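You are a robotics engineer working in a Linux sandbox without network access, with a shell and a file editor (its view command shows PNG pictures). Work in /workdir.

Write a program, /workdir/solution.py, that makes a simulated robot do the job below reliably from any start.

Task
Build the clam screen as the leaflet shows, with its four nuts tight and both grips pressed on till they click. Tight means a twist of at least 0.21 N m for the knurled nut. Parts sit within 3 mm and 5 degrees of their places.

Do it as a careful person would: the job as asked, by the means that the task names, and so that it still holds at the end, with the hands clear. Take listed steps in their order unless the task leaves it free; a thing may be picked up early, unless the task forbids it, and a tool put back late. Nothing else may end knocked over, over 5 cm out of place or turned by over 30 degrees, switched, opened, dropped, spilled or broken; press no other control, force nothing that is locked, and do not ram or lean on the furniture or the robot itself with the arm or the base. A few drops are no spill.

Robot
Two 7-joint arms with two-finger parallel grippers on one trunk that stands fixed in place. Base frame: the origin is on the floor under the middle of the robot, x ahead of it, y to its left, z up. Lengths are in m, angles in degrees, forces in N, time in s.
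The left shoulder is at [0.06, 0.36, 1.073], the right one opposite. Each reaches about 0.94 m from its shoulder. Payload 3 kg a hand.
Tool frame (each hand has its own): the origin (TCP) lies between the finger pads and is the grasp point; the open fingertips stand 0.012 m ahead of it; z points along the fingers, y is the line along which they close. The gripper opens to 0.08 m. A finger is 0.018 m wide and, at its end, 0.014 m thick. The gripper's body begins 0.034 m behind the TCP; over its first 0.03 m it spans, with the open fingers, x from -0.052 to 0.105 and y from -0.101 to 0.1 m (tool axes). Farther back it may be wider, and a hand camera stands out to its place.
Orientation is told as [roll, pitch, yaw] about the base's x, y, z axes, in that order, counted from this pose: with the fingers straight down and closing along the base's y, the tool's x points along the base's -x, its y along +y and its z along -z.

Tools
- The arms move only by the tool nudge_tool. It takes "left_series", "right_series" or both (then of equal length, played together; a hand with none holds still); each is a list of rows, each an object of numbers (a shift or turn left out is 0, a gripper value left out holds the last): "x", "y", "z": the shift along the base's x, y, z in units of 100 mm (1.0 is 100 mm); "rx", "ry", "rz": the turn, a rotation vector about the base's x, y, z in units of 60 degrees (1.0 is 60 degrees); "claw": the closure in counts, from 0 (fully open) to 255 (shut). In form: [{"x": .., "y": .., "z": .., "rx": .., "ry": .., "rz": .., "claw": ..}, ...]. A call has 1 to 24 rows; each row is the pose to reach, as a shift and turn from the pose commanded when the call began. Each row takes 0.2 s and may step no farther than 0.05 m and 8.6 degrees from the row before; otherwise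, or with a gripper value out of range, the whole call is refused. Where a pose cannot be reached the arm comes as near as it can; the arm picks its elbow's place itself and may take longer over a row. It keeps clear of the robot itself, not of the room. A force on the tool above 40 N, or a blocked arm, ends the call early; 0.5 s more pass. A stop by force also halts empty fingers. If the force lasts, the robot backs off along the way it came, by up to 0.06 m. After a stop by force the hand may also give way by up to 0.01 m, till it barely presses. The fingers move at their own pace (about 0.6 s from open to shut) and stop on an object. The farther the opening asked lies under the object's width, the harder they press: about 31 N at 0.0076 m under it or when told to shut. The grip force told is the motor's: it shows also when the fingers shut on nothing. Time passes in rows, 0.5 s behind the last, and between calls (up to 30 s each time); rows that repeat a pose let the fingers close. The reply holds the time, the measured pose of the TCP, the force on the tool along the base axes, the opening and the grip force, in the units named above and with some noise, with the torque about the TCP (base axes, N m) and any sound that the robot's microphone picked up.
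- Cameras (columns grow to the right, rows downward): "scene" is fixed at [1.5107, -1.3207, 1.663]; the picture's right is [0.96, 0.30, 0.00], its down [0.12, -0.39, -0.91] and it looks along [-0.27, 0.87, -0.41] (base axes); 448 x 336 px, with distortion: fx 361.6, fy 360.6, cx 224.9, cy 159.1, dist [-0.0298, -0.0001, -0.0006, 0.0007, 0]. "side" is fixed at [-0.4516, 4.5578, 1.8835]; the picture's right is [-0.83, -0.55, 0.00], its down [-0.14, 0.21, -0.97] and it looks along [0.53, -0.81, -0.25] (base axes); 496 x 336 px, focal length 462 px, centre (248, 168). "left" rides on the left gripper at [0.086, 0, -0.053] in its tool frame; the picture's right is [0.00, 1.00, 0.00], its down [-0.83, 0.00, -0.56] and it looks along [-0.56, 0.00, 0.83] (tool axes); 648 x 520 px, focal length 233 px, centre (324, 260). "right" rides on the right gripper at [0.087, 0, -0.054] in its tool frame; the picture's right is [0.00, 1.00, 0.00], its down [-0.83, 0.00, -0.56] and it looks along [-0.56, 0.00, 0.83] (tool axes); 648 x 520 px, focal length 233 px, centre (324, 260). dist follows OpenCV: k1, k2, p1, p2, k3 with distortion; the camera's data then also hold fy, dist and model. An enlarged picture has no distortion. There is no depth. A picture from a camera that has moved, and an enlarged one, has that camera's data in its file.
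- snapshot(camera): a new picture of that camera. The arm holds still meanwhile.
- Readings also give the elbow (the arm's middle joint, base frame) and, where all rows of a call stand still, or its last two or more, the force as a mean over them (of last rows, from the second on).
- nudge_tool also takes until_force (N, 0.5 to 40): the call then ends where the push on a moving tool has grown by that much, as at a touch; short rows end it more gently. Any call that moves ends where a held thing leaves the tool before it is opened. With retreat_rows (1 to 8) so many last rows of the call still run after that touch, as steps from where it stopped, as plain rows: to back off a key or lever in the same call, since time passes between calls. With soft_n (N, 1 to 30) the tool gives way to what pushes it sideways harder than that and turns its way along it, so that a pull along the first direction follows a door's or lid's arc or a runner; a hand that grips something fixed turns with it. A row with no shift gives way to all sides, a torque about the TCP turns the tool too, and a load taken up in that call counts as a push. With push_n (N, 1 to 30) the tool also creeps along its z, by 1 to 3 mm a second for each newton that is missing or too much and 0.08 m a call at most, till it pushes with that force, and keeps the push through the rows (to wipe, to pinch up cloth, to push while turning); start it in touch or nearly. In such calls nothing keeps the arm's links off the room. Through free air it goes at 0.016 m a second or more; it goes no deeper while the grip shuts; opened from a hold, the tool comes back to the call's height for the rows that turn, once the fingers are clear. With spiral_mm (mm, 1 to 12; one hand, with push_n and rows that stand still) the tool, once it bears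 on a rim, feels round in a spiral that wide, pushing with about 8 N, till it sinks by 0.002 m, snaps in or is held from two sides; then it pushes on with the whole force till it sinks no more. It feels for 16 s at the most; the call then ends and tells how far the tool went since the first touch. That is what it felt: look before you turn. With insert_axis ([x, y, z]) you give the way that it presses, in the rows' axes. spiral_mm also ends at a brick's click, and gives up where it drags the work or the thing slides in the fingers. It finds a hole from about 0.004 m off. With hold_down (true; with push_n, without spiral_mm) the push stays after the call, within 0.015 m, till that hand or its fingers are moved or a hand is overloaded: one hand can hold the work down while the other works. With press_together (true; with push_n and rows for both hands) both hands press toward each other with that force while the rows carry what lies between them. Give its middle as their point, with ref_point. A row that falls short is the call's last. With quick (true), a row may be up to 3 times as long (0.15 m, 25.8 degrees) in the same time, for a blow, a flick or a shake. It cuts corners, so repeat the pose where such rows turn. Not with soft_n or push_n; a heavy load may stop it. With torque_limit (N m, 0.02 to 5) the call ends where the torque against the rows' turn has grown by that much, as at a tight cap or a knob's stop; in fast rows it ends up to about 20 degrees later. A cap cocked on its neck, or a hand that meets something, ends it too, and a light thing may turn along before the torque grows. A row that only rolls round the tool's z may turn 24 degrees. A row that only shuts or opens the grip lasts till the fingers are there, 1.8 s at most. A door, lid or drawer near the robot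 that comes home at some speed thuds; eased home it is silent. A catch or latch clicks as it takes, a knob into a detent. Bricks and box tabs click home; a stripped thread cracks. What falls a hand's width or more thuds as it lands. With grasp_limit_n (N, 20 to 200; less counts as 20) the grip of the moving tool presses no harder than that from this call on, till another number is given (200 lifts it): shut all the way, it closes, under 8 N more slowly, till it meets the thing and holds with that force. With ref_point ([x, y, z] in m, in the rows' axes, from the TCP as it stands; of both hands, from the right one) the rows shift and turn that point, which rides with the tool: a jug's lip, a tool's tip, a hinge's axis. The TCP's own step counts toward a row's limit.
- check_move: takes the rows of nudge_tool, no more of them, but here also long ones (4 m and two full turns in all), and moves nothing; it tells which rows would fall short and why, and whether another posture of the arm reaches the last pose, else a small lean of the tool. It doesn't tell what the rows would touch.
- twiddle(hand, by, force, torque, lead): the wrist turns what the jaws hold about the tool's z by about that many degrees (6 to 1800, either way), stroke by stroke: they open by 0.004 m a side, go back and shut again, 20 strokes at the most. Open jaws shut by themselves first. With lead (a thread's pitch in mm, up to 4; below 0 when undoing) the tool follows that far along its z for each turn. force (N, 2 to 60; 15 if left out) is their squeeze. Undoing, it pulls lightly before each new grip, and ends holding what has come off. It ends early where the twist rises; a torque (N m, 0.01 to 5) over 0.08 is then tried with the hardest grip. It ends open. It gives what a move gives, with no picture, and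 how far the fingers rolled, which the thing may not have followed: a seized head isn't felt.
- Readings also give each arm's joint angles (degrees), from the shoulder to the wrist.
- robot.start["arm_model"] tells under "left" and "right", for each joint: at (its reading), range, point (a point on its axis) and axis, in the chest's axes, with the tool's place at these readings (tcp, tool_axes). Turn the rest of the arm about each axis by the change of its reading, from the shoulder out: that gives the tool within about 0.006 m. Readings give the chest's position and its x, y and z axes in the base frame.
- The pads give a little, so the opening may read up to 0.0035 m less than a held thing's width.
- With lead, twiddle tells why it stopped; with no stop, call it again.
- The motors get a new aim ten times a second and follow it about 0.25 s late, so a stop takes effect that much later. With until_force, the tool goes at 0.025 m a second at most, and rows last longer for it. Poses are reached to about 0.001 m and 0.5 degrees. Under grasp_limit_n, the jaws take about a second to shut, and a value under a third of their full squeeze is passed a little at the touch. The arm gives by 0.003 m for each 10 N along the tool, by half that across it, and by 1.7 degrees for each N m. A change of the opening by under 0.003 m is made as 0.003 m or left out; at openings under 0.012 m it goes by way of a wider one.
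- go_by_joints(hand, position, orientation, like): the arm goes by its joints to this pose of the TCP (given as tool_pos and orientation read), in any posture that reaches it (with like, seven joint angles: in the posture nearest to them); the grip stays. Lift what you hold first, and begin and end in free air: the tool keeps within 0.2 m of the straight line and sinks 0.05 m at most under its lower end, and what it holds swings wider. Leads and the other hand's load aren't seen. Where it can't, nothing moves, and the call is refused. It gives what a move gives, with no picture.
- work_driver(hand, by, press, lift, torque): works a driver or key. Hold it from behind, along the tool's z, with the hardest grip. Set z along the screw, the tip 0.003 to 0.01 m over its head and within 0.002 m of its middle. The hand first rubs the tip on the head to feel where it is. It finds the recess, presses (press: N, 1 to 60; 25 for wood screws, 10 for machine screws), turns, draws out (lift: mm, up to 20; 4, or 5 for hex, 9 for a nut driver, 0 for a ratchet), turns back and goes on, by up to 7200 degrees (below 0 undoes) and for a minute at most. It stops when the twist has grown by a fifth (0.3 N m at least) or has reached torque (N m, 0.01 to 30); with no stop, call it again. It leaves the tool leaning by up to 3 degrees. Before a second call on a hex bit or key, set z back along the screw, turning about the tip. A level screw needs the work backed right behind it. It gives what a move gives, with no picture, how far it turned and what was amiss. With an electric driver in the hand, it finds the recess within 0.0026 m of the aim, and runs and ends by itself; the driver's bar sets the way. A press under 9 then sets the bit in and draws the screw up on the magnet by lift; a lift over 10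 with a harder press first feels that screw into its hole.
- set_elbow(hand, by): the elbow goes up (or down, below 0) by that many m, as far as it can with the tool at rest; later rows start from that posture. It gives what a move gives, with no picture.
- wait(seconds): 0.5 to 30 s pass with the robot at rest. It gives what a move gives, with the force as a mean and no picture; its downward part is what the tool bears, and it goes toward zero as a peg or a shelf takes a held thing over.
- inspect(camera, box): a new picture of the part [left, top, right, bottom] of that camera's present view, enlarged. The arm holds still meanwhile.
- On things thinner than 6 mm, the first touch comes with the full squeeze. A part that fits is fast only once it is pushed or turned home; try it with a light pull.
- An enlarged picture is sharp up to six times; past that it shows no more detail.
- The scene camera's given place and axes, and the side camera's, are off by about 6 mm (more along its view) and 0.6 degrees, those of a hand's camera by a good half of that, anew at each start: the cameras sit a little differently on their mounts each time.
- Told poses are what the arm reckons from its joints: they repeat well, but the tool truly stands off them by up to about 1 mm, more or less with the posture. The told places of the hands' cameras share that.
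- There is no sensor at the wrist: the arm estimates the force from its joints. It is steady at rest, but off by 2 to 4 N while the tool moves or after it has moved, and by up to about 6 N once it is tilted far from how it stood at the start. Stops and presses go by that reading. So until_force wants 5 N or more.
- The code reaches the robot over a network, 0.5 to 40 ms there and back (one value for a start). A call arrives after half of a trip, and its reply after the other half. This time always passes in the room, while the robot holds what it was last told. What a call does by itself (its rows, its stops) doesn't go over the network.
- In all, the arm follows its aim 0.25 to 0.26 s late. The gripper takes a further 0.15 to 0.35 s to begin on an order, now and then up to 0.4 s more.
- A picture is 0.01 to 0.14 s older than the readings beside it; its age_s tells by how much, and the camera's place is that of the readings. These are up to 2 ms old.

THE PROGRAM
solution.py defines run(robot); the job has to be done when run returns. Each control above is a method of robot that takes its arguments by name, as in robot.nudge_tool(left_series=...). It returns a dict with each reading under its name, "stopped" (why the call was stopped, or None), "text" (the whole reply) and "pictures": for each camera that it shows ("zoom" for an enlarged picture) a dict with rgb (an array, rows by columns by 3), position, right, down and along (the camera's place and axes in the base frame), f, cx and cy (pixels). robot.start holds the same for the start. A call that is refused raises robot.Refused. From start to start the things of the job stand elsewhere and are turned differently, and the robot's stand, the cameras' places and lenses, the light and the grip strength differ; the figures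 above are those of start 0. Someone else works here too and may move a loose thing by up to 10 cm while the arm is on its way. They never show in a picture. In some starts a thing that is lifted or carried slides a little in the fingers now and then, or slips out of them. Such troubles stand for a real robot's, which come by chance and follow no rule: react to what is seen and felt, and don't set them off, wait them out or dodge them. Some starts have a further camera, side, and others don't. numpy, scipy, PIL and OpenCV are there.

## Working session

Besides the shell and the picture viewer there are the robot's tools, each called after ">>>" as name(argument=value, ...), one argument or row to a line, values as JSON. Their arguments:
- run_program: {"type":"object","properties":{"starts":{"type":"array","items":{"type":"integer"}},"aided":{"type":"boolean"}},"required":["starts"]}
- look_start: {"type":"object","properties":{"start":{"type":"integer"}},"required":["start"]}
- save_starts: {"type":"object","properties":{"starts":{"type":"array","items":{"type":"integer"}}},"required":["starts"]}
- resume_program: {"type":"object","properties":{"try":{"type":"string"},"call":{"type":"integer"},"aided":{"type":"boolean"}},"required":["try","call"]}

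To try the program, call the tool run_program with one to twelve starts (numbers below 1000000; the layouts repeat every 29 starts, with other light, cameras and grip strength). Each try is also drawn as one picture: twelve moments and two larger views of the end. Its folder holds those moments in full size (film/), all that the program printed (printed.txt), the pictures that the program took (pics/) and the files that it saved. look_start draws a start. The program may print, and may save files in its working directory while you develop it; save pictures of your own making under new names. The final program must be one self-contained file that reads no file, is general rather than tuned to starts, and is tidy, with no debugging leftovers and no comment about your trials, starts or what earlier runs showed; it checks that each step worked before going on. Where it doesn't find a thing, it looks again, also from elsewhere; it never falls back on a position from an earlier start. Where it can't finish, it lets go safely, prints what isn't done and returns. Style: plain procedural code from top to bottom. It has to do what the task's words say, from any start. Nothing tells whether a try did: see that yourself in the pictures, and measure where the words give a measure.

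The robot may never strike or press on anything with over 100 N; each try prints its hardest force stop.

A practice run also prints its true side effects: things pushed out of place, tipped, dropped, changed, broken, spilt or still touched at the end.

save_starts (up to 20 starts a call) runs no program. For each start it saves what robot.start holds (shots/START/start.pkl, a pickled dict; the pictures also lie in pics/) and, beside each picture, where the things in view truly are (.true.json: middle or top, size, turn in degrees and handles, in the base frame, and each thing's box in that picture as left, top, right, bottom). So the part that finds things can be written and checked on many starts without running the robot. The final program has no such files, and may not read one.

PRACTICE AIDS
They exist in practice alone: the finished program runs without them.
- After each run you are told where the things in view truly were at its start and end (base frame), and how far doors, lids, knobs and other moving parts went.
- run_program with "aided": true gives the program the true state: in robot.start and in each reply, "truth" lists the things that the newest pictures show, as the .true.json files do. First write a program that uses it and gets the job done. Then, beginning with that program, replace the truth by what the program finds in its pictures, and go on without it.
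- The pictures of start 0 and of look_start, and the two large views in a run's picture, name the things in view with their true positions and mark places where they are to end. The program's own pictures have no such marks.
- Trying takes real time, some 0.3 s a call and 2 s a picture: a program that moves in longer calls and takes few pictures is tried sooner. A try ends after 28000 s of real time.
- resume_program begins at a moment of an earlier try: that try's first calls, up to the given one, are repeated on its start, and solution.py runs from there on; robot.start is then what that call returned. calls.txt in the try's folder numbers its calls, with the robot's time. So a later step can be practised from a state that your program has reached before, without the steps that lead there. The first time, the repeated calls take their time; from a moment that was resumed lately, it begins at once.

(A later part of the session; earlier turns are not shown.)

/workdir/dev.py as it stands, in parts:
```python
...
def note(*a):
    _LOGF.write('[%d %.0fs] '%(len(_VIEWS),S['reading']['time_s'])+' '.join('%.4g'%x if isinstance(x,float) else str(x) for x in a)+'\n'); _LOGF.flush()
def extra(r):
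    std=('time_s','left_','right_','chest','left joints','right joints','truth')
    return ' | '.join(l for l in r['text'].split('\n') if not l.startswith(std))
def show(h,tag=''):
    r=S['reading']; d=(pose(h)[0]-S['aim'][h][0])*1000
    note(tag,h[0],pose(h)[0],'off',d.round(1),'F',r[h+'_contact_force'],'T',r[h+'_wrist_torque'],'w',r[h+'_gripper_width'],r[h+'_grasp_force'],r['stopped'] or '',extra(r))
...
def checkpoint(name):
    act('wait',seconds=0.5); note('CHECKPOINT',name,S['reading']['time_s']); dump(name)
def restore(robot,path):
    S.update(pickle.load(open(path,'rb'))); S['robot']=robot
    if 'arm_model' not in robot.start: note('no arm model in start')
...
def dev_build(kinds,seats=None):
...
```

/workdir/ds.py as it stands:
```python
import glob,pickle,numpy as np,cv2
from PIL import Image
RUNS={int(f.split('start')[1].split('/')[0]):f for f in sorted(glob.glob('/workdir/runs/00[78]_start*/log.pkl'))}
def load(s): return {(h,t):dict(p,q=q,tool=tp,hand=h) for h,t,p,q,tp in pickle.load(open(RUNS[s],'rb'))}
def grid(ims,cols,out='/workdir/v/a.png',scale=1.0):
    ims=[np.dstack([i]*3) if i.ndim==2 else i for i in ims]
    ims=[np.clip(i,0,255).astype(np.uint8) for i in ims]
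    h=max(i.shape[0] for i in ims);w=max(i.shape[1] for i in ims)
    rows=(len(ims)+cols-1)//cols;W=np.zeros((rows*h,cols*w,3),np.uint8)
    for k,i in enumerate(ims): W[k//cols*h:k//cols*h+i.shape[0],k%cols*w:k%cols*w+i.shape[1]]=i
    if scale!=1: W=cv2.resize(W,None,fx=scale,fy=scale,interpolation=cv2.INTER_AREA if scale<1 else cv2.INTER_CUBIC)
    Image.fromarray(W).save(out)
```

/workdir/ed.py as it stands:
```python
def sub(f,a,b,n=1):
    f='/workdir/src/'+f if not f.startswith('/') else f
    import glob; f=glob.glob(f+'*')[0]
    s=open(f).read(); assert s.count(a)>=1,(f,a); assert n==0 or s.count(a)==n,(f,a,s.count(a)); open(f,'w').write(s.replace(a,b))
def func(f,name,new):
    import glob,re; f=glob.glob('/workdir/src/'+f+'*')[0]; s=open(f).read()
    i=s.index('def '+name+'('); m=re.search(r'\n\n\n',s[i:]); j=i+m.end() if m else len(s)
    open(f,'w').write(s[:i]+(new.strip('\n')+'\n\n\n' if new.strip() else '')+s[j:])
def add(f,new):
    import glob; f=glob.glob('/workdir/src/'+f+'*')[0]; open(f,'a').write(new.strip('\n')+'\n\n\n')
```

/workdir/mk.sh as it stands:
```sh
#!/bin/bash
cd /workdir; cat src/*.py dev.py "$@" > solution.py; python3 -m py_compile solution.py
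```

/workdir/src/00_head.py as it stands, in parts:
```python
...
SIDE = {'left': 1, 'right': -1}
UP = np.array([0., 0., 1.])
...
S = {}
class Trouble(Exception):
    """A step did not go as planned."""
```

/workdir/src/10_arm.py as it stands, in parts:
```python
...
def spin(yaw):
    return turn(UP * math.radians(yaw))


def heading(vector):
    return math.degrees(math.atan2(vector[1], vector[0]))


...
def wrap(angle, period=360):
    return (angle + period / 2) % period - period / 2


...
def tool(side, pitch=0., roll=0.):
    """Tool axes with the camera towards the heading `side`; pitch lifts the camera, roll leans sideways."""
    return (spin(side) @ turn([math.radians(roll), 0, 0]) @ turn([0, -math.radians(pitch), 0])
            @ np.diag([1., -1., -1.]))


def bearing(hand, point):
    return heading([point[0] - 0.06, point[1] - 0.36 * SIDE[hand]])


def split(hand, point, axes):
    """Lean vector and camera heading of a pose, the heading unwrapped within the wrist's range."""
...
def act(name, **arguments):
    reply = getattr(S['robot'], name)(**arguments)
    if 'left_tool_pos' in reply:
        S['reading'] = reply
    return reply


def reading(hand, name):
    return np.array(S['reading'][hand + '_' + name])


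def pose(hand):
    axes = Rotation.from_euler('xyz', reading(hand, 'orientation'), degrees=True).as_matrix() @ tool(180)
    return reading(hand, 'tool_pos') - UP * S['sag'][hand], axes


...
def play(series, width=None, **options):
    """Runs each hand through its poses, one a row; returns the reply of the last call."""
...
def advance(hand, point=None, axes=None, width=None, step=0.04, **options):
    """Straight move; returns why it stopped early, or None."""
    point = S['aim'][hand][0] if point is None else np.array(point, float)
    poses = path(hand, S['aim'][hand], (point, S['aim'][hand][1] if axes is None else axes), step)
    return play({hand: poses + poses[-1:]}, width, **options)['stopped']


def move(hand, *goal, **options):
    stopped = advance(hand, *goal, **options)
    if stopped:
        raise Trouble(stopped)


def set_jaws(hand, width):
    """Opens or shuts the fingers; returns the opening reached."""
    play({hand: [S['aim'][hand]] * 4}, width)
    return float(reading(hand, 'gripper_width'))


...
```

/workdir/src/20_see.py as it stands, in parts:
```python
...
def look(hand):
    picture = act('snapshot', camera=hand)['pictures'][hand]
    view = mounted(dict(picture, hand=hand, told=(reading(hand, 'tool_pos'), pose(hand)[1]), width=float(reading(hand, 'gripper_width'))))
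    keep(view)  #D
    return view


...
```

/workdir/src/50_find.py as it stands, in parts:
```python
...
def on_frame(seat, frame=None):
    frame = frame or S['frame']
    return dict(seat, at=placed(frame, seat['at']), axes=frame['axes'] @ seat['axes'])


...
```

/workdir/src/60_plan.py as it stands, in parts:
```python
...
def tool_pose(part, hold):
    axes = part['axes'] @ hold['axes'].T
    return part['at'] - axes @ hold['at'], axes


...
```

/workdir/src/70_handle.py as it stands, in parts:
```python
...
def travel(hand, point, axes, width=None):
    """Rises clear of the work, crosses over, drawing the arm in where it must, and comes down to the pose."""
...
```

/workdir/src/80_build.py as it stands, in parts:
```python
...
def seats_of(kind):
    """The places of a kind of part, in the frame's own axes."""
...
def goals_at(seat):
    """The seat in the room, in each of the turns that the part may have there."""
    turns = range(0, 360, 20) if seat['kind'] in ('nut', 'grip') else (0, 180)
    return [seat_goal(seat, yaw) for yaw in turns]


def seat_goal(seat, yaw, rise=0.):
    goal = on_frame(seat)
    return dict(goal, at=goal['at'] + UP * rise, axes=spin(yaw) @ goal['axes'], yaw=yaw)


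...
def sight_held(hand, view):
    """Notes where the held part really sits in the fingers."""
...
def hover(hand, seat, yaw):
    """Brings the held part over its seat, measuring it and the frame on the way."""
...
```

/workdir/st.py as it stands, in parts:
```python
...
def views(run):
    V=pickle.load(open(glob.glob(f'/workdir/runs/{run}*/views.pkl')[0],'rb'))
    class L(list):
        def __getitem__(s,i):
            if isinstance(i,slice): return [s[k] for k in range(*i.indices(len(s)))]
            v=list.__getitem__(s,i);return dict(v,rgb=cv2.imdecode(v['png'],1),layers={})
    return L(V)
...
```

```bash
cd /workdir && grep -v "held bar\|angle\|gripped" runs/013_start2/log.txt | cut -c1-170 | head -70
```

```text
[0 283s] plan 0 right bar [ 0.6497 -0.2873  0.7403] y84.08 t0.0 seen 0.70 miss 1.70 bar [ 0.6658 -0.0991  0.752 ] y-177.93 t0.0 [-0.008  0.     0.006] [ 0. -0.  0.]
[2 293s] take right bar [ 0.6497 -0.2873  0.7403] y84.08 t0.0 seen 0.70 miss 1.70 -> bar [ 0.6498 -0.2876  0.7394] y84.46 t0.4 seen 0.99 miss 0.48 hold [-0.008  0.     0.
[4 305s] frame frame [ 0.6598 -0.0004  0.73  ] y92.01 t0.0 seen 0.94 miss 1.11 [0.11 0.08 0.02 0.1  0.17 0.84 0.09]
[4 307s] entry r [ 0.671  -0.0986  0.77  ] off [-0.2  0.5 -1. ] F [-0.6, 1.1, 0.4] T [-0.14, -0.06, -0.05] w 0.0112 41.7  
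[4 310s] down r [ 0.6719 -0.0992  0.7583] off [ 0.7 -0.1  0.3] F [-2.5, 1.0, 4.3] T [-0.16, 0.06, 0.15] w 0.0112 42.2  
[4 313s] plan 0 right bar [ 0.6922 -0.2916  0.7396] y84.35 t-0.1 seen 0.70 miss 1.66 bar [ 0.6621 -0.0664  0.752 ] y2.01 t0.0 [-0.008  0.     0.006] [-0.  0.  0.]
[6 320s] take right bar [ 0.6922 -0.2916  0.7396] y84.35 t-0.1 seen 0.70 miss 1.66 -> bar [ 0.6927 -0.2915  0.7394] y84.48 t0.5 seen 0.94 miss 0.75 hold [-0.008  0.     0
[8 332s] frame frame [ 0.6606 -0.0008  0.73  ] y91.95 t-0.0 seen 0.93 miss 1.14 [0.12 0.06 0.02 0.1  0.17 0.68 0.08]
[8 334s] entry r [ 0.6543 -0.0681  0.7706] off [-0.6 -1.  -0.4] F [-1.6, 1.3, 0.0] T [-0.04, -0.24, 0.08] w 0.0112 41.4  
[8 337s] down r [ 0.6549 -0.0675  0.7589] off [-0.  -0.4  0.9] F [0.0, 1.4, 4.2] T [-0.06, -0.37, 0.03] w 0.0112 42  
[8 340s] plan 0.4 right bar [ 0.7775 -0.2999  0.7402] y84.13 t-0.1 seen 0.69 miss 1.70 bar [ 0.6618 -0.0338  0.752 ] y-178.05 t-0.0 [-0.008  0.     0.008] [-0.  0.  0.]
[10 346s] take right bar [ 0.7775 -0.2999  0.7402] y84.13 t-0.1 seen 0.69 miss 1.70 -> bar [ 0.7782 -0.2996  0.7389] y84.46 t0.4 seen 0.94 miss 0.72 hold [-0.008  0.     
[12 358s] frame frame [ 0.6597 -0.0009  0.73  ] y91.82 t0.0 seen 0.95 miss 1.04 [0.12 0.05 0.02 0.1  0.17 0.69 0.08]
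[12 360s] entry r [ 0.669  -0.0344  0.7728] off [ 0.3 -0.8 -0.2] F [-0.1, 1.2, 1.6] T [-0.13, 0.0, 0.14] w 0.0109 41.7  
[12 363s] down r [ 0.6687 -0.0341  0.7605] off [-0.  -0.5  0.5] F [-0.7, 1.3, 1.7] T [-0.13, 0.0, 0.18] w 0.0109 41.9  
[12 366s] plan 0 right bar [ 0.7349 -0.2959  0.74  ] y84.39 t-0.3 seen 0.69 miss 1.65 bar [ 0.6597 -0.0009  0.752 ] y-178.18 t0.0 [-0.008  0.     0.006] [-0.  0.  0.]
[14 372s] take right bar [ 0.7349 -0.2959  0.74  ] y84.39 t-0.3 seen 0.69 miss 1.65 -> bar [ 0.7351 -0.2955  0.7398] y84.52 t0.2 seen 0.97 miss 0.45 hold [-0.008  0.     
[16 384s] frame frame [ 0.6598 -0.001   0.73  ] y91.90 t-0.0 seen 0.78 miss 1.49 [0.13 0.06 0.02 0.1  0.17 0.75 0.09]
[16 386s] entry r [ 0.6674 -0.0015  0.7709] off [-0.3 -0.8 -0.1] F [0.2, 2.7, 1.1] T [-0.34, 0.06, 0.16] w 0.0112 42  
[16 389s] down r [ 0.668  -0.0012  0.7592] off [ 0.3 -0.5  1.2] F [-0.9, 2.4, 4.8] T [-0.25, 0.09, 0.17] w 0.0112 42.2  
[16 392s] plan 0.4 right bar [ 0.8202 -0.3043  0.7402] y84.20 t0.1 seen 0.66 miss 1.80 bar [0.6587 0.032  0.752 ] y-178.10 t0.0 [-0.008  0.     0.008] [ 0. -0.  0.]
[18 397s] take right bar [ 0.8202 -0.3043  0.7402] y84.20 t0.1 seen 0.66 miss 1.80 -> bar [ 0.8208 -0.3039  0.7394] y84.35 t0.2 seen 0.97 miss 0.51 hold [-0.008  0.     0
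[20 409s] frame frame [ 0.6598 -0.0009  0.73  ] y91.85 t-0.0 seen 0.79 miss 1.37 [0.13 0.05 0.02 0.1  0.17 0.71 0.09]
[20 411s] entry r [0.6664 0.0317 0.7725] off [-0.3 -0.7 -0.5] F [-0.6, 0.8, -0.3] T [-0.13, -0.12, 0.08] w 0.0109 41.7  
[20 414s] down r [0.6668 0.032  0.7614] off [ 0.1 -0.4  1.4] F [-1.2, 1.2, 3.9] T [-0.21, 0.01, 0.07] w 0.0109 41.9  
[20 417s] plan 0.8492 right bar [ 0.8629 -0.309   0.7393] y84.18 t-0.1 seen 0.68 miss 1.65 bar [0.6577 0.0651 0.752 ] y1.85 t0.0 [-0.008  0.     0.006] [ -1. -10.   0.]
[22 427s] take right bar [ 0.8629 -0.309   0.7393] y84.18 t-0.1 seen 0.68 miss 1.65 -> bar [ 0.8623 -0.3084  0.7393] y84.11 t-0.4 seen 1.00 miss 0.63 hold [-0.008  0.    
[24 446s] frame frame [ 0.6598 -0.0006  0.73  ] y91.87 t-0.0 seen 0.66 miss 1.65 [0.11 0.06 0.02 0.1  0.17 0.68 0.09]
[24 448s] entry r [0.6654 0.066  0.7703] off [-0.2 -0.6 -0.6] F [-0.6, 1.4, 1.0] T [-0.23, -0.06, 0.1] w 0.0109 41.7  
[24 451s] down r [0.6653 0.0659 0.7587] off [-0.3 -0.7  0.8] F [-0.2, 2.8, 2.6] T [-0.28, -0.08, 0.08] w 0.0109 41.5  
[24 454s] plan 2.195 right bar [ 0.9069 -0.3138  0.739 ] y84.46 t0.1 seen 0.68 miss 1.63 bar [0.6566 0.0983 0.752 ] y1.87 t0.0 [-0.0062  0.      0.0091] [ 10. -24.   0.]
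[26 459s] take right bar [ 0.9069 -0.3138  0.739 ] y84.46 t0.1 seen 0.68 miss 1.63 -> bar [ 0.906  -0.3126  0.7393] y84.39 t0.3 seen 0.90 miss 0.86 hold [-0.0062  0.     
[28 473s] frame frame [ 0.6602 -0.0013  0.73  ] y92.03 t0.0 seen 0.60 miss 2.05 [0.1  0.06 0.02 0.1  0.17 0.7  0.1 ]
[28 475s] entry r [0.6483 0.0994 0.772 ] off [-0.3 -0.9 -0. ] F [0.4, 0.7, 0.3] T [0.02, 0.0, 0.13] w 0.0112 42.2  
[28 478s] down r [0.648  0.1    0.7599] off [-0.6 -0.3  0.9] F [0.0, 3.6, 1.8] T [-0.03, -0.19, -0.04] w 0.0112 41.9  
[28 482s] CHECKPOINT bar 482.4
[28 482s] plan 0 left red [0.733  0.3746 0.7344] y8.57 t0.1 seen 0.93 miss 0.88 red [0.7451 0.0017 0.7605] y92.03 t0.0 [-0.05   0.     0.009] [ 0. -0.  0.]
[30 493s] take left red [0.733  0.3746 0.7344] y8.57 t0.1 seen 0.93 miss 0.88 -> red [0.7313 0.3749 0.7353] y8.40 t0.4 seen 0.87 miss 0.83 hold [-0.05   0.     0.009] 0.0
[31 504s] held red [ 0.7003 -0.0003  0.7954] y91.98 t0.2 seen 1.00 miss 0.04 shift [-0.45  0.28 -0.2 ] [ 0.    0.2  -0.18]
[32 505s] held red [0.7443 0.0019 0.7946] y91.74 t0.0 seen 1.00 miss 0.01 shift [ 0.06 -0.42 -0.03] [-0.   -0.18  0.14]
[32 505s] frame frame [ 0.66   -0.0002  0.73  ] y91.88 t0.0 seen 0.73 miss 0.89 [0.07 0.18 0.02 0.1  0.17 1.41 0.11]
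[32 507s] entry l [0.7437 0.0528 0.7951] off [ 0.2 -0.1 -0.2] F [-1.0, 2.2, 0.3] T [-0.38, -0.04, 0.02] w 0.0213 41.9  
[32 510s] down l [0.7443 0.0529 0.769 ] off [ 0.8 -0.  -0.3] F [0.1, 1.4, 2.0] T [-0.16, -0.14, 0.08] w 0.0213 42.4  
[32 513s] plan 0 left red [0.7491 0.2672 0.7352] y8.54 t0.0 seen 0.91 miss 0.84 red [ 0.5751 -0.003   0.7605] y91.88 t0.0 [-0.05   0.     0.009] [ 0. -0.  0.]
[34 518s] take left red [0.7491 0.2672 0.7352] y8.54 t0.0 seen 0.91 miss 0.84 -> red [0.7481 0.2673 0.7361] y8.59 t0.3 seen 0.92 miss 0.64 hold [-0.05   0.     0.009] 0.0
[35 528s] held red [ 0.6193 -0.002   0.7957] y91.44 t0.3 seen 1.00 miss 0.03 shift [-0.53 -0.54 -0.19] [-0.    0.34  0.36]
[36 529s] held red [ 0.5755 -0.0027  0.7945] y92.15 t0.2 seen 1.00 miss 0.00 shift [ 0.02  0.29 -0.01] [-0.   -0.08 -0.11]
[36 529s] frame frame [ 0.6608 -0.0003  0.73  ] y92.14 t0.0 seen 0.58 miss 1.18 [0.07 0.21 0.02 0.1  0.17 1.56 0.11]
[36 530s] entry l [0.5743 0.0471 0.7947] off [ 0.3  0.1 -0.4] F [-1.8, 0.6, 0.4] T [0.03, -0.2, 0.17] w 0.0213 41.9  
[36 534s] down l [0.5741 0.0475 0.769 ] off [ 0.1  0.5 -0.1] F [0.0, 0.3, 1.2] T [-0.03, 0.01, 0.19] w 0.0213 42.1  
[36 538s] CHECKPOINT red 537.9
```

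```bash
cd /workdir && cat > e4.py <<'EOF'
def screw_on(hand, seat, yaw):
    def pose_over(rise):
        return tool_pose(seat_goal(seat, yaw, rise), S['hold'][hand])
    hover(hand, seat, yaw)
    move(hand,*pose_over(0.016),step=0.004); show(hand,'entry'); look(hand)
    advance(hand,*pose_over(0.008),step=0.001,until_force=6); show(hand,'touch'); look(hand)
    checkpoint('touch')
    for k in range(6):
        r=act('twiddle',hand=hand,by=1800,lead=1.0,torque=0.3,force=15); S['aim'][hand]=pose(hand); show(hand,'tw'); note(reading(hand,'joint angles'))
        look(hand)
@guarded
def run(robot):
    restore(robot,'/workdir/runs/013_start2/red.pkl')
    dev_build(['nut'],seats_of('nut')[:1])
EOF
./mk.sh e4.py; grep -n wait runs/013_start2/calls.txt
```

```text
116:116 222.3 s wait
167:167 283.4 s wait
292:292 482.4 s wait
329:329 537.9 s wait
```

>>> resume_program(
  try="013_start2",
  call=329,
  aided=true,
)

```text
start 2: the program ran to its end; ended at 904 s after 30 calls; force stops 0; side effects: none; picture: runs/014_start2/film.png
truly, at the start (base frame, m): screen frame middle [0.776, 0.0, 0.749], turned 92.0 degrees; notched strip middle [0.743, 0.445, 0.728], turned 2.0 degrees; clamp strip middle [0.747, 0.266, 0.736], turned 9.0 degrees; notched strip middle [0.739, 0.32, 0.74], turned 9.0 degrees; clamp strip middle [0.731, 0.373, 0.736], turned 9.0 degrees; screen bar middle [0.651, -0.288, 0.738], turned -6.0 degrees; screen bar middle [0.693, -0.292, 0.738], turned -6.0 degrees; screen bar middle [0.736, -0.296, 0.738], turned -6.0 degrees; screen bar middle [0.779, -0.3, 0.738], turned -6.0 degrees; screen bar middle [0.822, -0.304, 0.738], turned -6.0 degrees; screen bar middle [0.865, -0.308, 0.738], turned -6.0 degrees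; screen bar middle [0.909, -0.313, 0.738], turned 174.0 degrees; hand grip middle [0.604, 0.03, 0.732], turned 154.0 degrees; hand grip middle [0.591, -0.104, 0.732], turned 93.0 degrees; knurled nut middle [0.572, -0.195, 0.729], turned 60.0 degrees; knurled nut middle [0.639, -0.034, 0.729], turned 101.0 degrees
truly, at the end (base frame, m): screen frame middle [0.661, -0.001, 0.749], turned 92.0 degrees; notched strip middle [0.575, -0.004, 0.748], turned 92.0 degrees; clamp strip middle [0.576, -0.003, 0.76], turned 92.0 degrees; notched strip middle [0.745, 0.001, 0.748], turned 92.0 degrees; clamp strip middle [0.745, 0.002, 0.76], turned 92.0 degrees; screen bar middle [0.664, -0.101, 0.752], turned 92.0 degrees; screen bar middle [0.663, -0.067, 0.752], turned -88.0 degrees; screen bar middle [0.66, -0.002, 0.752], turned 92.0 degrees; screen bar middle [0.661, -0.035, 0.752], turned 92.0 degrees; screen bar middle [0.659, 0.031, 0.752], turned 92.0 degrees; screen bar middle [0.659, 0.064, 0.752], turned -88.0 degrees; screen bar middle [0.658, 0.097, 0.752], turned 92.0 degrees; hand grip middle [0.69, 0.519, 0.732], turned -66.0 degrees; hand grip middle [0.695, -0.457, 0.732], turned -89.0 degrees; knurled nut middle [0.741, 0.137, 0.774], turned -39.0 degrees; knurled nut middle [0.616, -0.428, 0.729], turned 69.0 degrees
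```

```bash
cd /workdir && cat runs/014_start2/log.txt | cut -c1-520 | head -70
```

```text
[0 538s] plan 0 left nut [ 0.572  -0.1949  0.7315] y-0.00 t-0.0 seen 0.92 miss 1.11 nut [0.7407 0.1378 0.774 ] y92.14 t0.0 [0.     0.     0.0055] [-0.  0.  0.]
[2 544s] take left nut [ 0.572  -0.1949  0.7315] y-0.00 t-0.0 seen 0.92 miss 1.11 -> nut [ 0.5738 -0.195   0.729 ] y-0.00 t-0.0 seen 0.98 miss 0.80 hold [0.     0.     0.0055] 0.042 0
[2 549s] gripped l [ 0.5743 -0.1951  0.7338] off [ 0.5 -0.1 -0.7] F [-0.9, 1.2, 2.2] T [-0.22, -0.11, 0.19] w 0.0274 41.9  
[3 555s] held nut [0.703  0.1143 0.7995] y91.80 t0.3 seen 0.00 miss 1.00 shift [0. 0. 0.] [ 0. -0.  0.]
[4 556s] held nut [0.741  0.1381 0.7994] y92.10 t0.0 seen 0.00 miss 1.00 shift [0. 0. 0.] [-0.  0.  0.]
[4 556s] frame frame [ 0.661  -0.0002  0.73  ] y92.46 t0.0 seen 0.60 miss 1.34 [0.09 0.26 0.02 0.1  0.17 1.79 0.11]
[4 557s] entry l [0.7405 0.1383 0.7947] off [ 0.4 -0.  -0.8] F [-1.6, 1.9, 0.4] T [-0.17, -0.12, 0.1] w 0.0274 42.4  
[5 560s] touch l [0.7401 0.1385 0.7868] off [-0.   0.2 -0.7] F [-1.1, 0.6, 0.1] T [0.02, -0.07, 0.18] w 0.0274 42.2  
[6 561s] CHECKPOINT touch 560.8
[6 626s] tw l [0.7406 0.1381 0.7835] off [0. 0. 0.] F [0.2, 1.1, 1.6] T [-0.17, 0.0, 0.05] w 0.0434 0.2  fingers rolled: 1070.0 | strokes: 7
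[6 626s] [  -6.3   57.6   31.6   81.9  -35.4   50.7 -191.5]
[7 690s] tw l [0.7405 0.1379 0.7812] off [0. 0. 0.] F [-1.0, 0.6, 0.6] T [-0.07, 0.02, 0.08] w 0.0423 0.1  fingers rolled: 900.0 | strokes: 6
[7 690s] [  -8.3   59.3   35.    81.3  -40.1   52.2 -189.4]
[8 749s] tw l [0.7405 0.1381 0.7816] off [0. 0. 0.] F [-1.1, 1.1, 0.8] T [-0.21, -0.12, -0.04] w 0.0423 0.1 the twist at the wrist rose to the torque asked for fingers rolled: 606.0 | strokes: 6 | stopped: the twist at the wrist rose to the torque asked for
[8 749s] [  4.   53.6  17.8  83.2 -21.4  46.3 -86.2]
[9 794s] tw l [0.7419 0.1382 0.7817] off [0. 0. 0.] F [-0.4, 1.5, 1.4] T [-0.31, -0.02, 0.05] w 0.0428 0 the twist at the wrist rose to the torque asked for fingers rolled: 384.0 | strokes: 5 | stopped: the twist at the wrist rose to the torque asked for
[9 794s] [   0.2   54.7   22.6   83.2  -27.1   46.5 -112. ]
[10 867s] tw l [0.7414 0.1381 0.7819] off [0. 0. 0.] F [-0.7, 1.8, 1.9] T [-0.39, 0.0, -0.02] w 0.042 0.1  fingers rolled: 509.0 | strokes: 10
[10 867s] [  5.   53.5  16.6  82.9 -20.3  46.4 -82.1]
[11 903s] tw l [0.7413 0.1378 0.7823] off [0. 0. 0.] F [-0.8, 2.3, 2.1] T [-0.35, -0.1, 0.05] w 0.042 0.1 the twist at the wrist rose to the torque asked for fingers rolled: 93.0 | strokes: 5 | stopped: the twist at the wrist rose to the torque asked for
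[11 903s] [  8.3  52.9  12.5  82.6 -15.9  46.5 -62.1]
[12 904s] CHECKPOINT nut 903.8
```

```bash
cd /workdir && tail -22 runs/014_start2/calls.txt | tr '\n' ';'; python3 -c "
from st import *
V=views('014');grid([V[i]['rgb'][100:480,100:548] for i in (3,4,5,8)],2)"
cat >> dev.py <<'EOF'
def true(hand,name,near):
    r=act('snapshot',camera=hand)
    t=[x for x in r.get('truth',[]) if name in str(x.get('name',x))]
    return t
EOF
cat > e4.py <<'EOF'
@guarded
def run(robot):
    import time
    restore(robot,'/workdir/runs/014_start2/touch.pkl')
    hand='left';seat=seats_of('nut')[0]
    p=S['aim'][hand][0]
    advance(hand,p-UP*0.008,step=0.001,until_force=6); show(hand,'touch')
    for k in range(3):
        t=time.time();r=act('twiddle',hand=hand,by=1800,lead=1.0,torque=0.08,force=15); S['aim'][hand]=pose(hand); show(hand,'tw'); note(time.time()-t)
        if r['stopped']: break
    checkpoint('snug')
    note(true(hand,'nut',0))
    set_jaws(hand,0); show(hand,'grip')
    p,a=S['aim'][hand]
    for k in range(1,16):
        play({hand:[(p,spin(-4*k)@a)]*2}); r=S['reading']
        note(4*k,'Tz',r['left_wrist_torque'],'lag %.2f'%wrap(heading(pose(hand)[1][:,0])-heading(S['aim'][hand][1][:,0])),extra(r),[x['turn'] if 'turn' in x else x for x in true(hand,'nut',0)][:2] if k%3==0 else '')
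    set_jaws(hand,0.04); show(hand,'open')
EOF
./mk.sh e4.py
```

```text
338 554.7 s nudge_tool;339 554.7 s snapshot;340 555.8 s nudge_tool;341 555.8 s snapshot;342 557.2 s nudge_tool;343 557.2 s snapshot;344 559.8 s nudge_tool;345 559.8 s snapshot;346 560.8 s wait;347 626.2 s twiddle;348 626.2 s snapshot;349 689.6 s twiddle;350 689.6 s snapshot;351 749.4 s twiddle;352 749.4 s snapshot;353 793.5 s twiddle;354 793.5 s snapshot;355 867.4 s twiddle;356 867.4 s snapshot;357 902.8 s twiddle;358 902.8 s snapshot;359 903.8 s wait;
```

View /workdir/v/a.png

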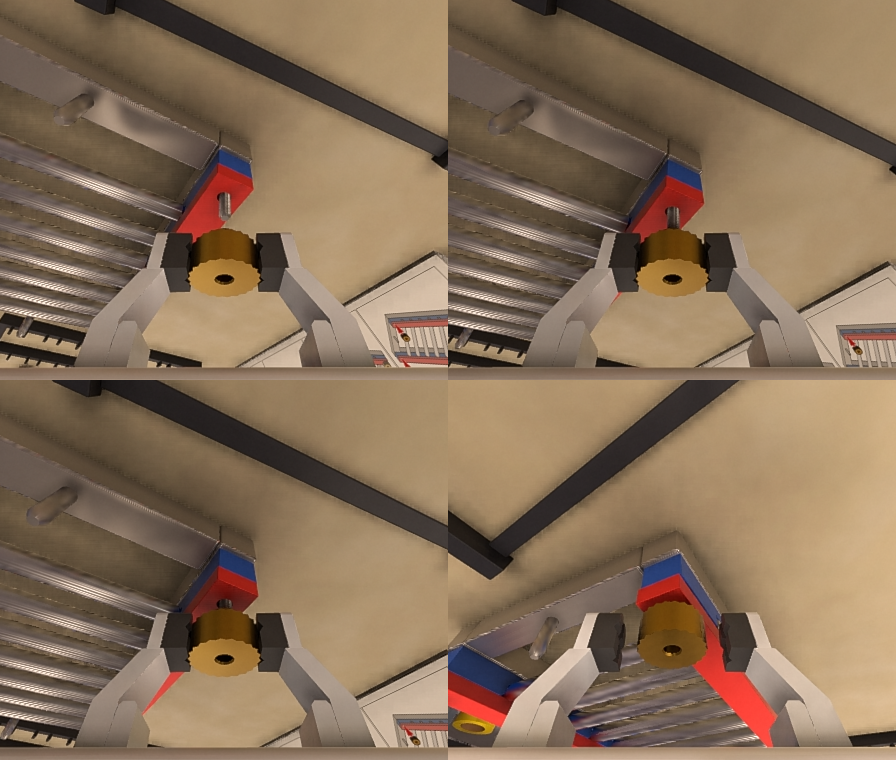

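>>> resume_program(
  try="014_start2",
  call=346,
  aided=true,
)

```text
start 2: the program ran to its end; ended at 767 s after 28 calls; force stops 0; side effects: none; picture: runs/015_start2/film.png
truly, at the start (base frame, m): screen frame middle [0.776, 0.0, 0.749], turned 92.0 degrees; notched strip middle [0.743, 0.445, 0.728], turned 2.0 degrees; clamp strip middle [0.747, 0.266, 0.736], turned 9.0 degrees; notched strip middle [0.739, 0.32, 0.74], turned 9.0 degrees; clamp strip middle [0.731, 0.373, 0.736], turned 9.0 degrees; screen bar middle [0.651, -0.288, 0.738], turned -6.0 degrees; screen bar middle [0.693, -0.292, 0.738], turned -6.0 degrees; screen bar middle [0.736, -0.296, 0.738], turned -6.0 degrees; screen bar middle [0.779, -0.3, 0.738], turned -6.0 degrees; screen bar middle [0.822, -0.304, 0.738], turned -6.0 degrees; screen bar middle [0.865, -0.308, 0.738], turned -6.0 degrees; screen bar middle [0.909, -0.313, 0.738], turned 174.0 degrees; hand grip middle [0.604, 0.03, 0.732], turned 154.0 degrees; hand grip middle [0.591, -0.104, 0.732], turned 93.0 degrees; knurled nut middle [0.572, -0.195, 0.729], turned 60.0 degrees; knurled nut middle [0.639, -0.034, 0.729], turned 101.0 degrees
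truly, at the end (base frame, m): screen frame middle [0.66, -0.001, 0.749], turned 92.0 degrees; notched strip middle [0.575, -0.005, 0.748], turned 92.0 degrees; clamp strip middle [0.575, -0.004, 0.76], turned 92.0 degrees; notched strip middle [0.745, 0.001, 0.748], turned 92.0 degrees; clamp strip middle [0.744, 0.002, 0.76], turned 92.0 degrees; screen bar middle [0.663, -0.101, 0.752], turned 92.0 degrees; screen bar middle [0.663, -0.068, 0.752], turned -88.0 degrees; screen bar middle [0.659, -0.002, 0.752], turned 92.0 degrees; screen bar middle [0.66, -0.035, 0.752], turned 92.0 degrees; screen bar middle [0.658, 0.031, 0.752], turned 92.0 degrees; screen bar middle [0.658, 0.064, 0.752], turned -88.0 degrees; screen bar middle [0.656, 0.097, 0.752], turned 92.0 degrees; hand grip middle [0.69, 0.519, 0.732], turned -66.0 degrees; hand grip middle [0.695, -0.457, 0.732], turned -89.0 degrees; knurled nut middle [0.74, 0.137, 0.774], turned 130.0 degrees; knurled nut middle [0.565, 0.209, 0.729], turned 84.0 degrees
```

```bash
cd /workdir && cat runs/015_start2/log.txt | cut -c1-420 | head -70
```

```text
[0 562s] touch l [0.7404 0.1387 0.7844] off [0. 0. 0.] F [-1.1, 2.0, -0.9] T [-0.13, -0.12, 0.19] w 0.0274 41.4 stopped in row 5 (left hand): the force on the tool changed by as much as was asked; the commanded pose now lies on the row's line, as far along as the tool got stopped in row 5 (left hand): the force on the tool changed by as much as was asked; the commanded pose now lies on the row's line, as far along as
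[0 624s] tw l [0.7402 0.1381 0.7825] off [0. 0. 0.] F [0.3, -0.6, 0.0] T [-0.11, 0.06, -0.02] w 0.0426 0.1  fingers rolled: 890.0 | strokes: 6
[0 624s] 88.02
[0 685s] tw l [0.7404 0.1378 0.781 ] off [0. 0. 0.] F [0.5, 1.6, 2.8] T [-0.14, 0.2, 0.0] w 0.0426 0.1  fingers rolled: 720.0 | strokes: 5
[0 685s] 88.95
[0 748s] tw l [0.74   0.1377 0.7785] off [0. 0. 0.] F [-0.1, 0.5, 1.1] T [-0.15, 0.09, -0.01] w 0.0428 0 the twist at the wrist rose to the torque asked for fingers rolled: 551.0 | strokes: 6 | stopped: the twist at the wrist rose to the torque asked for
[0 748s] 106.9
[0 750s] CHECKPOINT snug 749.5
[0 750s] [{'name': 'knurled nut', 'centre': [0.74, 0.137, 0.774], 'size': [0.028, 0.028, 0.018], 'yaw': 157.0, 'tilt': 0, 'foot_top_z': [0.765, 0.783]}, {'name': 'knurled nut', 'centre': [0.616, -0.428, 0.729], 'size': [0.028, 0.028, 0.018], 'yaw': 69.0, 'tilt': 0, 'foot_top_z': [0.72, 0.738]}]
[0 751s] grip l [0.74   0.1377 0.7785] off [0. 0. 0.] F [1.5, 0.0, 1.1] T [-0.13, -0.04, 0.08] w 0.0266 42  
[0 752s] 4 Tz [-0.12, -0.11, 0.17] lag 0.30  
[0 753s] 8 Tz [-0.13, 0.04, 0.03] lag 0.50  
[0 754s] 12 Tz [-0.15, -0.19, 0.23] lag 0.60  [{'name': 'knurled nut', 'centre': [0.74, 0.137, 0.774], 'size': [0.028, 0.028, 0.018], 'yaw': 146.0, 'tilt': 0, 'foot_top_z': [0.765, 0.783]}, {'name': 'knurled nut', 'centre': [0.616, -0.428, 0.729], 'size': [0.028, 0.028, 0.018], 'yaw': 69.0, 'tilt': 0, 'foot_top_z': [0.72, 0.738]}]
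[0 755s] 16 Tz [-0.16, -0.3, 0.25] lag 0.50  
[0 756s] 20 Tz [-0.13, 0.21, 0.13] lag 0.80  
[0 757s] 24 Tz [-0.11, 0.14, 0.2] lag 0.70  [{'name': 'knurled nut', 'centre': [0.74, 0.137, 0.774], 'size': [0.028, 0.028, 0.018], 'yaw': 136.0, 'tilt': 0, 'foot_top_z': [0.765, 0.783]}, {'name': 'knurled nut', 'centre': [0.616, -0.428, 0.729], 'size': [0.028, 0.028, 0.018], 'yaw': 69.0, 'tilt': 0, 'foot_top_z': [0.72, 0.738]}]
[0 758s] 28 Tz [-0.27, -0.32, 0.36] lag 1.10  
[0 759s] 32 Tz [-0.12, 0.0, 0.49] lag 1.10  
[0 760s] 36 Tz [-0.23, -0.34, 0.33] lag 0.90  [{'name': 'knurled nut', 'centre': [0.74, 0.137, 0.774], 'size': [0.028, 0.028, 0.018], 'yaw': 131.0, 'tilt': 0, 'foot_top_z': [0.765, 0.783]}, {'name': 'knurled nut', 'centre': [0.616, -0.428, 0.729], 'size': [0.028, 0.028, 0.018], 'yaw': 69.0, 'tilt': 0, 'foot_top_z': [0.72, 0.738]}]
[0 760s] 40 Tz [-0.14, -0.39, 0.31] lag 0.70  
[0 761s] 44 Tz [-0.15, -0.39, 0.24] lag 0.70  
[0 762s] 48 Tz [-0.15, 0.24, 0.15] lag 0.40  [{'name': 'knurled nut', 'centre': [0.74, 0.137, 0.774], 'size': [0.028, 0.028, 0.018], 'yaw': 130.0, 'tilt': 0, 'foot_top_z': [0.765, 0.783]}, {'name': 'knurled nut', 'centre': [0.565, 0.209, 0.729], 'size': [0.028, 0.028, 0.018], 'yaw': 84.0, 'tilt': 0, 'foot_top_z': [0.72, 0.738]}]
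[0 763s] 52 Tz [-0.07, -0.08, 0.06] lag 0.10  
[0 764s] 56 Tz [-0.02, 0.17, 0.04] lag 0.40  
[0 765s] 60 Tz [-0.12, -0.14, 0.47] lag 0.90  [{'name': 'knurled nut', 'centre': [0.74, 0.137, 0.774], 'size': [0.028, 0.028, 0.018], 'yaw': 130.0, 'tilt': 0, 'foot_top_z': [0.765, 0.783]}, {'name': 'knurled nut', 'centre': [0.565, 0.209, 0.729], 'size': [0.028, 0.028, 0.018], 'yaw': 84.0, 'tilt': 0, 'foot_top_z': [0.72, 0.738]}]
[0 767s] open l [0.74   0.1375 0.7785] off [ 0.  -0.2  0. ] F [0.0, 0.6, 1.5] T [-0.06, -0.01, -0.01] w 0.0398 0  
```

```bash
cd /workdir && for d in runs/00[78]*; do echo $d $(stat -c %y $d/solution.py $d/film.png $(ls $d/pics/* | head -1) $(ls $d/pics/* | tail -1) | cut -c12-19 | tr '\n' ' ') $(tail -1 $d/calls.txt); done; for d in runs/01*; do echo $d $(stat -c %y $d/solution.py $d/film.png $d/log.txt| cut -c12-19 | tr '\n' ' ') $(tail -1 $d/calls.txt); done; nproc
```

```text
runs/007_start0 22:29:30 00:00:00 00:00:00 00:00:00 40 65.2 s nudge_tool
runs/007_start1 22:29:13 00:00:00 00:00:00 00:00:00 40 65.7 s nudge_tool
runs/007_start2 22:29:46 00:00:00 00:00:00 00:00:00 40 64.6 s nudge_tool
runs/007_start3 22:29:28 00:00:00 00:00:00 00:00:00 40 65.7 s nudge_tool
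runs/007_start4 22:29:30 00:00:00 00:00:00 00:00:00 40 65.5 s nudge_tool
runs/007_start5 22:29:30 00:00:00 00:00:00 00:00:00 40 65.4 s nudge_tool
runs/007_start6 22:29:12 00:00:00 00:00:00 00:00:00 40 65.0 s nudge_tool
runs/007_start7 22:29:45 00:00:00 00:00:00 00:00:00 40 63.9 s nudge_tool
runs/007_start8 22:29:13 00:00:00 00:00:00 00:00:00 40 65.1 s nudge_tool
runs/007_start9 22:29:13 00:00:00 00:00:00 00:00:00 40 65.1 s nudge_tool
runs/008_start15 22:31:47 00:00:00 00:00:00 00:00:00 40 64.3 s nudge_tool
runs/008_start16 22:31:32 00:00:00 00:00:00 00:00:00 40 64.4 s nudge_tool
runs/008_start17 22:31:32 00:00:00 00:00:00 00:00:00 40 64.9 s nudge_tool
runs/008_start21 22:31:48 00:00:00 00:00:00 00:00:00 40 65.6 s nudge_tool
runs/008_start22 22:31:32 00:00:00 00:00:00 00:00:00 40 64.9 s nudge_tool
runs/008_start25 22:31:47 00:00:00 00:00:00 00:00:00 40 65.4 s nudge_tool
runs/008_start27 22:31:46 00:00:00 00:00:00 00:00:00 40 64.8 s nudge_tool
runs/008_start28 22:31:31 00:00:00 00:00:00 00:00:00 40 64.3 s nudge_tool
runs/010_start2 23:07:33 00:00:00 23:11:15 111 217.3 s wait
runs/011_start2 23:14:30 00:00:00 23:17:46 124 235.1 s wait
runs/012_start2 23:21:20 00:00:00 23:26:54 217 337.7 s nudge_tool
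runs/013_start2 23:30:14 00:00:00 23:37:31 329 537.9 s wait
runs/014_start2 23:38:25 00:00:00 23:50:39 359 903.8 s wait
runs/015_start2 23:51:55 00:00:00 23:57:52 374 766.7 s nudge_tool
2
```

```bash
cd /workdir
python3 - <<'EOF'
from ed import *
sub('80',"return [seat_goal(seat, yaw) for yaw in turns]","return [seat_goal(seat, yaw, 0.01 * (seat['kind'] == 'grip')) for yaw in turns]")
add('80','''
def screw_on(hand, seat, yaw):
    """Slips the nut in the hand over its stud, runs it down and tightens it."""
    def pose_over(rise):
        return tool_pose(seat_goal(seat, yaw, rise), S['hold'][hand])

    for attempt in range(4):
        hover(hand, seat, yaw)
        move(hand, *pose_over(0.017), step=0.004)
        advance(hand, *pose_over(0.003), step=0.0012, until_force=6)
        show(hand, 'touch')  #D
        if pose(hand)[0][2] - pose_over(0)[0][2] < 0.01:
            break
        move(hand, pose_over(0.02)[0], step=0.005)
    else:
        raise Trouble('a nut does not go onto its stud')
    S['hold'][hand] = None
    for _ in range(6):
        snug = act('twiddle', hand=hand, by=1800, lead=1.0, torque=0.25)['stopped']
        S['aim'][hand] = pose(hand)
        show(hand, 'twiddle')  #D
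        if snug and tighten(hand):
            break
    else:
        raise Trouble('a nut does not get tight')
    move(hand, S['aim'][hand][0] + UP * 0.04, step=0.02)
    S['built'].append(seat)


def tighten(hand):
    """Turns the nut between the open fingers with the hardest grip; tells whether the twist came up."""
    point, axes = S['aim'][hand]
    ahead = split(hand, point, axes)[1] - bearing(hand, point) - 135 * SIDE[hand]
    move(hand, point, spin(max(-20 - ahead, 0)) @ axes)
    set_jaws(hand, 0)
    twists = [0.]
    while len(twists) < 18 and twists[-1] < 0.45:
        move(hand, point, spin(-5) @ S['aim'][hand][1])
        twists.append(reading(hand, 'wrist_torque')[2])
    note('twists', round(ahead), np.array(twists), extra(S['reading']))  #D
    set_jaws(hand, 0.042)
    return max(twists) > 0.25


def press_on(hand, seat, yaw):
    """Stands the grip in the hand on its peg and presses it home with the fingertips."""
    def pose_over(rise):
        return tool_pose(seat_goal(seat, yaw, rise), S['hold'][hand])

    travel(hand, *pose_over(0.052))
    view = look(hand); sight_held(hand, view)
    move(hand, *pose_over(0.027), step=0.006)
    show(hand, 'entry'); look(hand)  #D
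    advance(hand, *pose_over(0.011), step=0.002, until_force=9)
    show(hand, 'on'); look(hand)  #D
    set_jaws(hand, 0.045); look(hand)
    S['hold'][hand] = None
    move(hand, S['aim'][hand][0] + UP * 0.05, step=0.02)
    head = on_frame(seat)['at'] + UP * 0.03
    axes = tool(bearing(hand, head) + 90 * SIDE[hand])
    travel(hand, head + UP * 0.05, axes, 0)
    look(hand)
    advance(hand, head + UP * 0.008, step=0.003, until_force=6)
    show(hand, 'touch'); note(true(hand, 'grip', 0))  #D
    play({hand: [S['aim'][hand]] * 12}, push_n=30)
    show(hand, 'pressed'); note(true(hand, 'grip', 0)); note(S['reading']['text'])  #D
    move(hand, head + UP * 0.05, step=0.02)
    S['built'].append(seat)
''')
EOF
cat > e4.py <<'EOF'
@guarded
def run(robot):
    restore(robot,'/workdir/runs/015_start2/snug.pkl')
    S['hold']['left']=None
    note(tighten('left'));move('left', S['aim']['left'][0] + UP * 0.04, step=0.02);S['built'].append(seats_of('nut')[0])
    dev_build(['grip'])
EOF
./mk.sh e4.py; grep wait runs/015_start2/calls.txt | tail -1
```

```text
351 749.5 s wait
```

>>> resume_program(
  try="015_start2",
  call=351,
  aided=true,
)

```text
start 2: the program ran to its end; ended at 853 s after 75 calls; force stops 0; side effects: none; picture: runs/016_start2/film.png
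truly, at the start (base frame, m): screen frame middle [0.776, 0.0, 0.749], turned 92.0 degrees; notched strip middle [0.743, 0.445, 0.728], turned 2.0 degrees; clamp strip middle [0.747, 0.266, 0.736], turned 9.0 degrees; notched strip middle [0.739, 0.32, 0.74], turned 9.0 degrees; clamp strip middle [0.731, 0.373, 0.736], turned 9.0 degrees; screen bar middle [0.651, -0.288, 0.738], turned -6.0 degrees; screen bar middle [0.693, -0.292, 0.738], turned -6.0 degrees; screen bar middle [0.736, -0.296, 0.738], turned -6.0 degrees; screen bar middle [0.779, -0.3, 0.738], turned -6.0 degrees; screen bar middle [0.822, -0.304, 0.738], turned -6.0 degrees; screen bar middle [0.865, -0.308, 0.738], turned -6.0 degrees; screen bar middle [0.909, -0.313, 0.738], turned 174.0 degrees; hand grip middle [0.604, 0.03, 0.732], turned 154.0 degrees; hand grip middle [0.591, -0.104, 0.732], turned 93.0 degrees; knurled nut middle [0.572, -0.195, 0.729], turned 60.0 degrees; knurled nut middle [0.639, -0.034, 0.729], turned 101.0 degrees
truly, at the end (base frame, m): screen frame middle [0.66, -0.001, 0.749], turned 92.0 degrees; notched strip middle [0.575, -0.005, 0.748], turned 92.0 degrees; clamp strip middle [0.575, -0.004, 0.76], turned 92.0 degrees; notched strip middle [0.745, 0.001, 0.748], turned 92.0 degrees; clamp strip middle [0.744, 0.002, 0.76], turned 92.0 degrees; screen bar middle [0.663, -0.101, 0.752], turned 92.0 degrees; screen bar middle [0.663, -0.068, 0.752], turned -88.0 degrees; screen bar middle [0.659, -0.002, 0.752], turned 92.0 degrees; screen bar middle [0.66, -0.035, 0.752], turned 92.0 degrees; screen bar middle [0.658, 0.031, 0.752], turned 92.0 degrees; screen bar middle [0.658, 0.064, 0.752], turned -88.0 degrees; screen bar middle [0.656, 0.097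, 0.752], turned 92.0 degrees; hand grip middle [0.654, 0.137, 0.77], turned 74.0 degrees; hand grip middle [0.681, -0.189, 0.732], turned 36.0 degrees; knurled nut middle [0.74, 0.137, 0.774], turned 130.0 degrees; knurled nut middle [0.565, 0.209, 0.729], turned 84.0 degrees
```

```bash
cd /workdir && cat runs/016_start2/log.txt | grep -v "^left_\|^right_\|^chest" | cut -c1-330 | head -70
```

```text
[0 768s] twists -4 [ 0.   -0.05  0.08  0.09  0.25  0.34  0.39  0.32  0.28  0.1   0.13  0.01  0.42  0.34  0.29  0.29  0.21  0.13] 
[0 769s] True
[0 771s] plan 1.006 left grip [0.6901 0.5221 0.7333] y14.40 t0.3 grip [0.6551 0.1377 0.78  ] y80.14 t-90.0 [-0.0076  0.      0.0098] [  6. -25.   0.]
[2 778s] take left grip [0.6901 0.5221 0.7333] y14.40 t0.3 -> grip [0.6921 0.5197 0.732 ] y14.86 t0.2 seen 0.65 miss 1.79 other 2.41 hold [-0.0076  0.      0.0098] 0.039 1.006
[2 783s] gripped l [0.6818 0.517  0.7371] off [ 0.3  0.1 -0.6] F [-2.0, 1.7, 1.5] T [-0.19, -0.07, -0.01] w 0.0235 42  
[3 791s] held grip [0.6552 0.1379 0.8224] y133.13 t-89.7 seen 0.00 miss 1.00 shift [0. 0. 0.] [-0. -0. -0.]
[3 793s] entry l [0.6553 0.1435 0.8079] off [ 0.4  0.1 -0.1] F [2.0, 0.6, 2.4] T [0.17, 0.09, -0.55] w 0.0235 42.3  
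[4 795s] on l [0.6553 0.1434 0.7921] off [0.4 0.  0.1] F [1.8, 1.2, 1.0] T [0.06, 0.07, -0.56] w 0.0235 42.3  
[7 809s] touch l [0.6554 0.1373 0.8141] off [0. 0. 0.] F [-0.8, 2.3, 2.5] T [-0.31, -0.12, 0.08] w 0 32.7 stopped in row 15 (left hand): the force on the tool changed by as much as was asked; the commanded pose now lies on the row's line, as far along as the tool got stopped in row 15 (left hand): the force on the tool changed b
[7 809s] [{'name': 'hand grip', 'centre': [0.655, 0.137, 0.771], 'size': [0.025, 0.025, 0.06], 'yaw': 74.0, 'tilt': 0, 'foot_top_z': [0.741, 0.802]}, {'name': 'hand grip', 'centre': [0.695, -0.457, 0.732], 'size': [0.025, 0.025, 0.06], 'yaw': -89.0, 'tilt': 88, 'foot_top_z': [0.716, 0.748]}]
[7 812s] pressed l [0.6559 0.137  0.8127] off [0. 0. 0.] F [-8.0, 5.6, 28.4] T [-0.26, 0.05, 0.07] w 0 32.4  heard: snap
[7 812s] [{'name': 'hand grip', 'centre': [0.655, 0.137, 0.77], 'size': [0.025, 0.025, 0.06], 'yaw': 74.0, 'tilt': 1, 'foot_top_z': [0.74, 0.8]}, {'name': 'hand grip', 'centre': [0.695, -0.457, 0.732], 'size': [0.025, 0.025, 0.06], 'yaw': -89.0, 'tilt': 88, 'foot_top_z': [0.716, 0.748]}]
[7 812s] time_s: 812.2
left joints allow a turn about the tool's z of: [150.0, -240.0]
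heard: snap
[7 813s] plan 1.019 right grip [ 0.6925 -0.4542  0.7362] y-8.50 t0.0 grip [ 0.6669 -0.1381  0.78  ] y80.14 t-90.0 [-0.0076  0.      0.0098] [ -4. -25.   0.]
[9 821s] take right grip [ 0.6925 -0.4542  0.7362] y-8.50 t0.0 -> grip [ 0.6923 -0.4563  0.7356] y-8.30 t-0.4 seen 0.75 miss 1.47 other 2.08 hold [-0.0076  0.      0.0098] 0.039 1.019
[9 826s] gripped r [ 0.6814 -0.4549  0.7416] off [-0.1 -0.2  0.2] F [0.7, 0.9, 2.1] T [-0.26, -0.1, -0.16] w 0.0235 41.7  
[10 834s] held grip [ 0.667  -0.1378  0.8222] y-177.57 t-89.7 seen 0.00 miss 1.00 shift [0. 0. 0.] [-0.  0.  0.]
[10 836s] entry r [ 0.6662 -0.1324  0.8079] off [-0.5 -0.  -0.1] F [1.9, 2.9, 1.3] T [0.03, 0.05, -0.04] w 0.0235 42.3  
[11 838s] on r [ 0.6662 -0.132   0.8079] off [0. 0. 0.] F [1.4, 3.2, 2.2] T [0.01, 0.02, -0.06] w 0.0235 42 stopped in row 4 (right hand): the force on the tool changed by as much as was asked; the commanded pose now lies on the row's line, as far along as the tool got stopped in row 4 (right hand): the force on the tool changed
[14 847s] touch r [ 0.6673 -0.1379  0.8077] off [ 0.4  0.2 -0.3] F [-0.7, 1.7, 2.1] T [-0.29, -0.13, -0.03] w 0 32.8  
[14 847s] [{'name': 'hand grip', 'centre': [0.654, 0.137, 0.77], 'size': [0.025, 0.025, 0.06], 'yaw': 74.0, 'tilt': 0, 'foot_top_z': [0.74, 0.8]}, {'name': 'hand grip', 'centre': [0.681, -0.189, 0.732], 'size': [0.025, 0.025, 0.06], 'yaw': 36.0, 'tilt': 88, 'foot_top_z': [0.716, 0.748]}]
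[14 850s] pressed r [ 0.6674 -0.1388  0.776 ] off [0. 0. 0.] F [-15.9, -3.2, 31.4] T [-0.5, 0.05, 0.15] w 0 32.7  
[14 850s] [{'name': 'hand grip', 'centre': [0.654, 0.137, 0.77], 'size': [0.025, 0.025, 0.06], 'yaw': 74.0, 'tilt': 0, 'foot_top_z': [0.74, 0.8]}, {'name': 'hand grip', 'centre': [0.681, -0.189, 0.732], 'size': [0.025, 0.025, 0.06], 'yaw': 36.0, 'tilt': 88, 'foot_top_z': [0.716, 0.748]}]
[14 850s] time_s: 850.1
right joints allow a turn about the tool's z of: [240.0, -150.0]
[14 853s] CHECKPOINT grip 852.6
```

```bash
cd /workdir && python3 -c "
from st import *
V=views('016');grid([V[i]['rgb'][60:480,60:588] for i in (1,3,4,8,10,11)],3,scale=0.9)"
```

```text
(no output)
```

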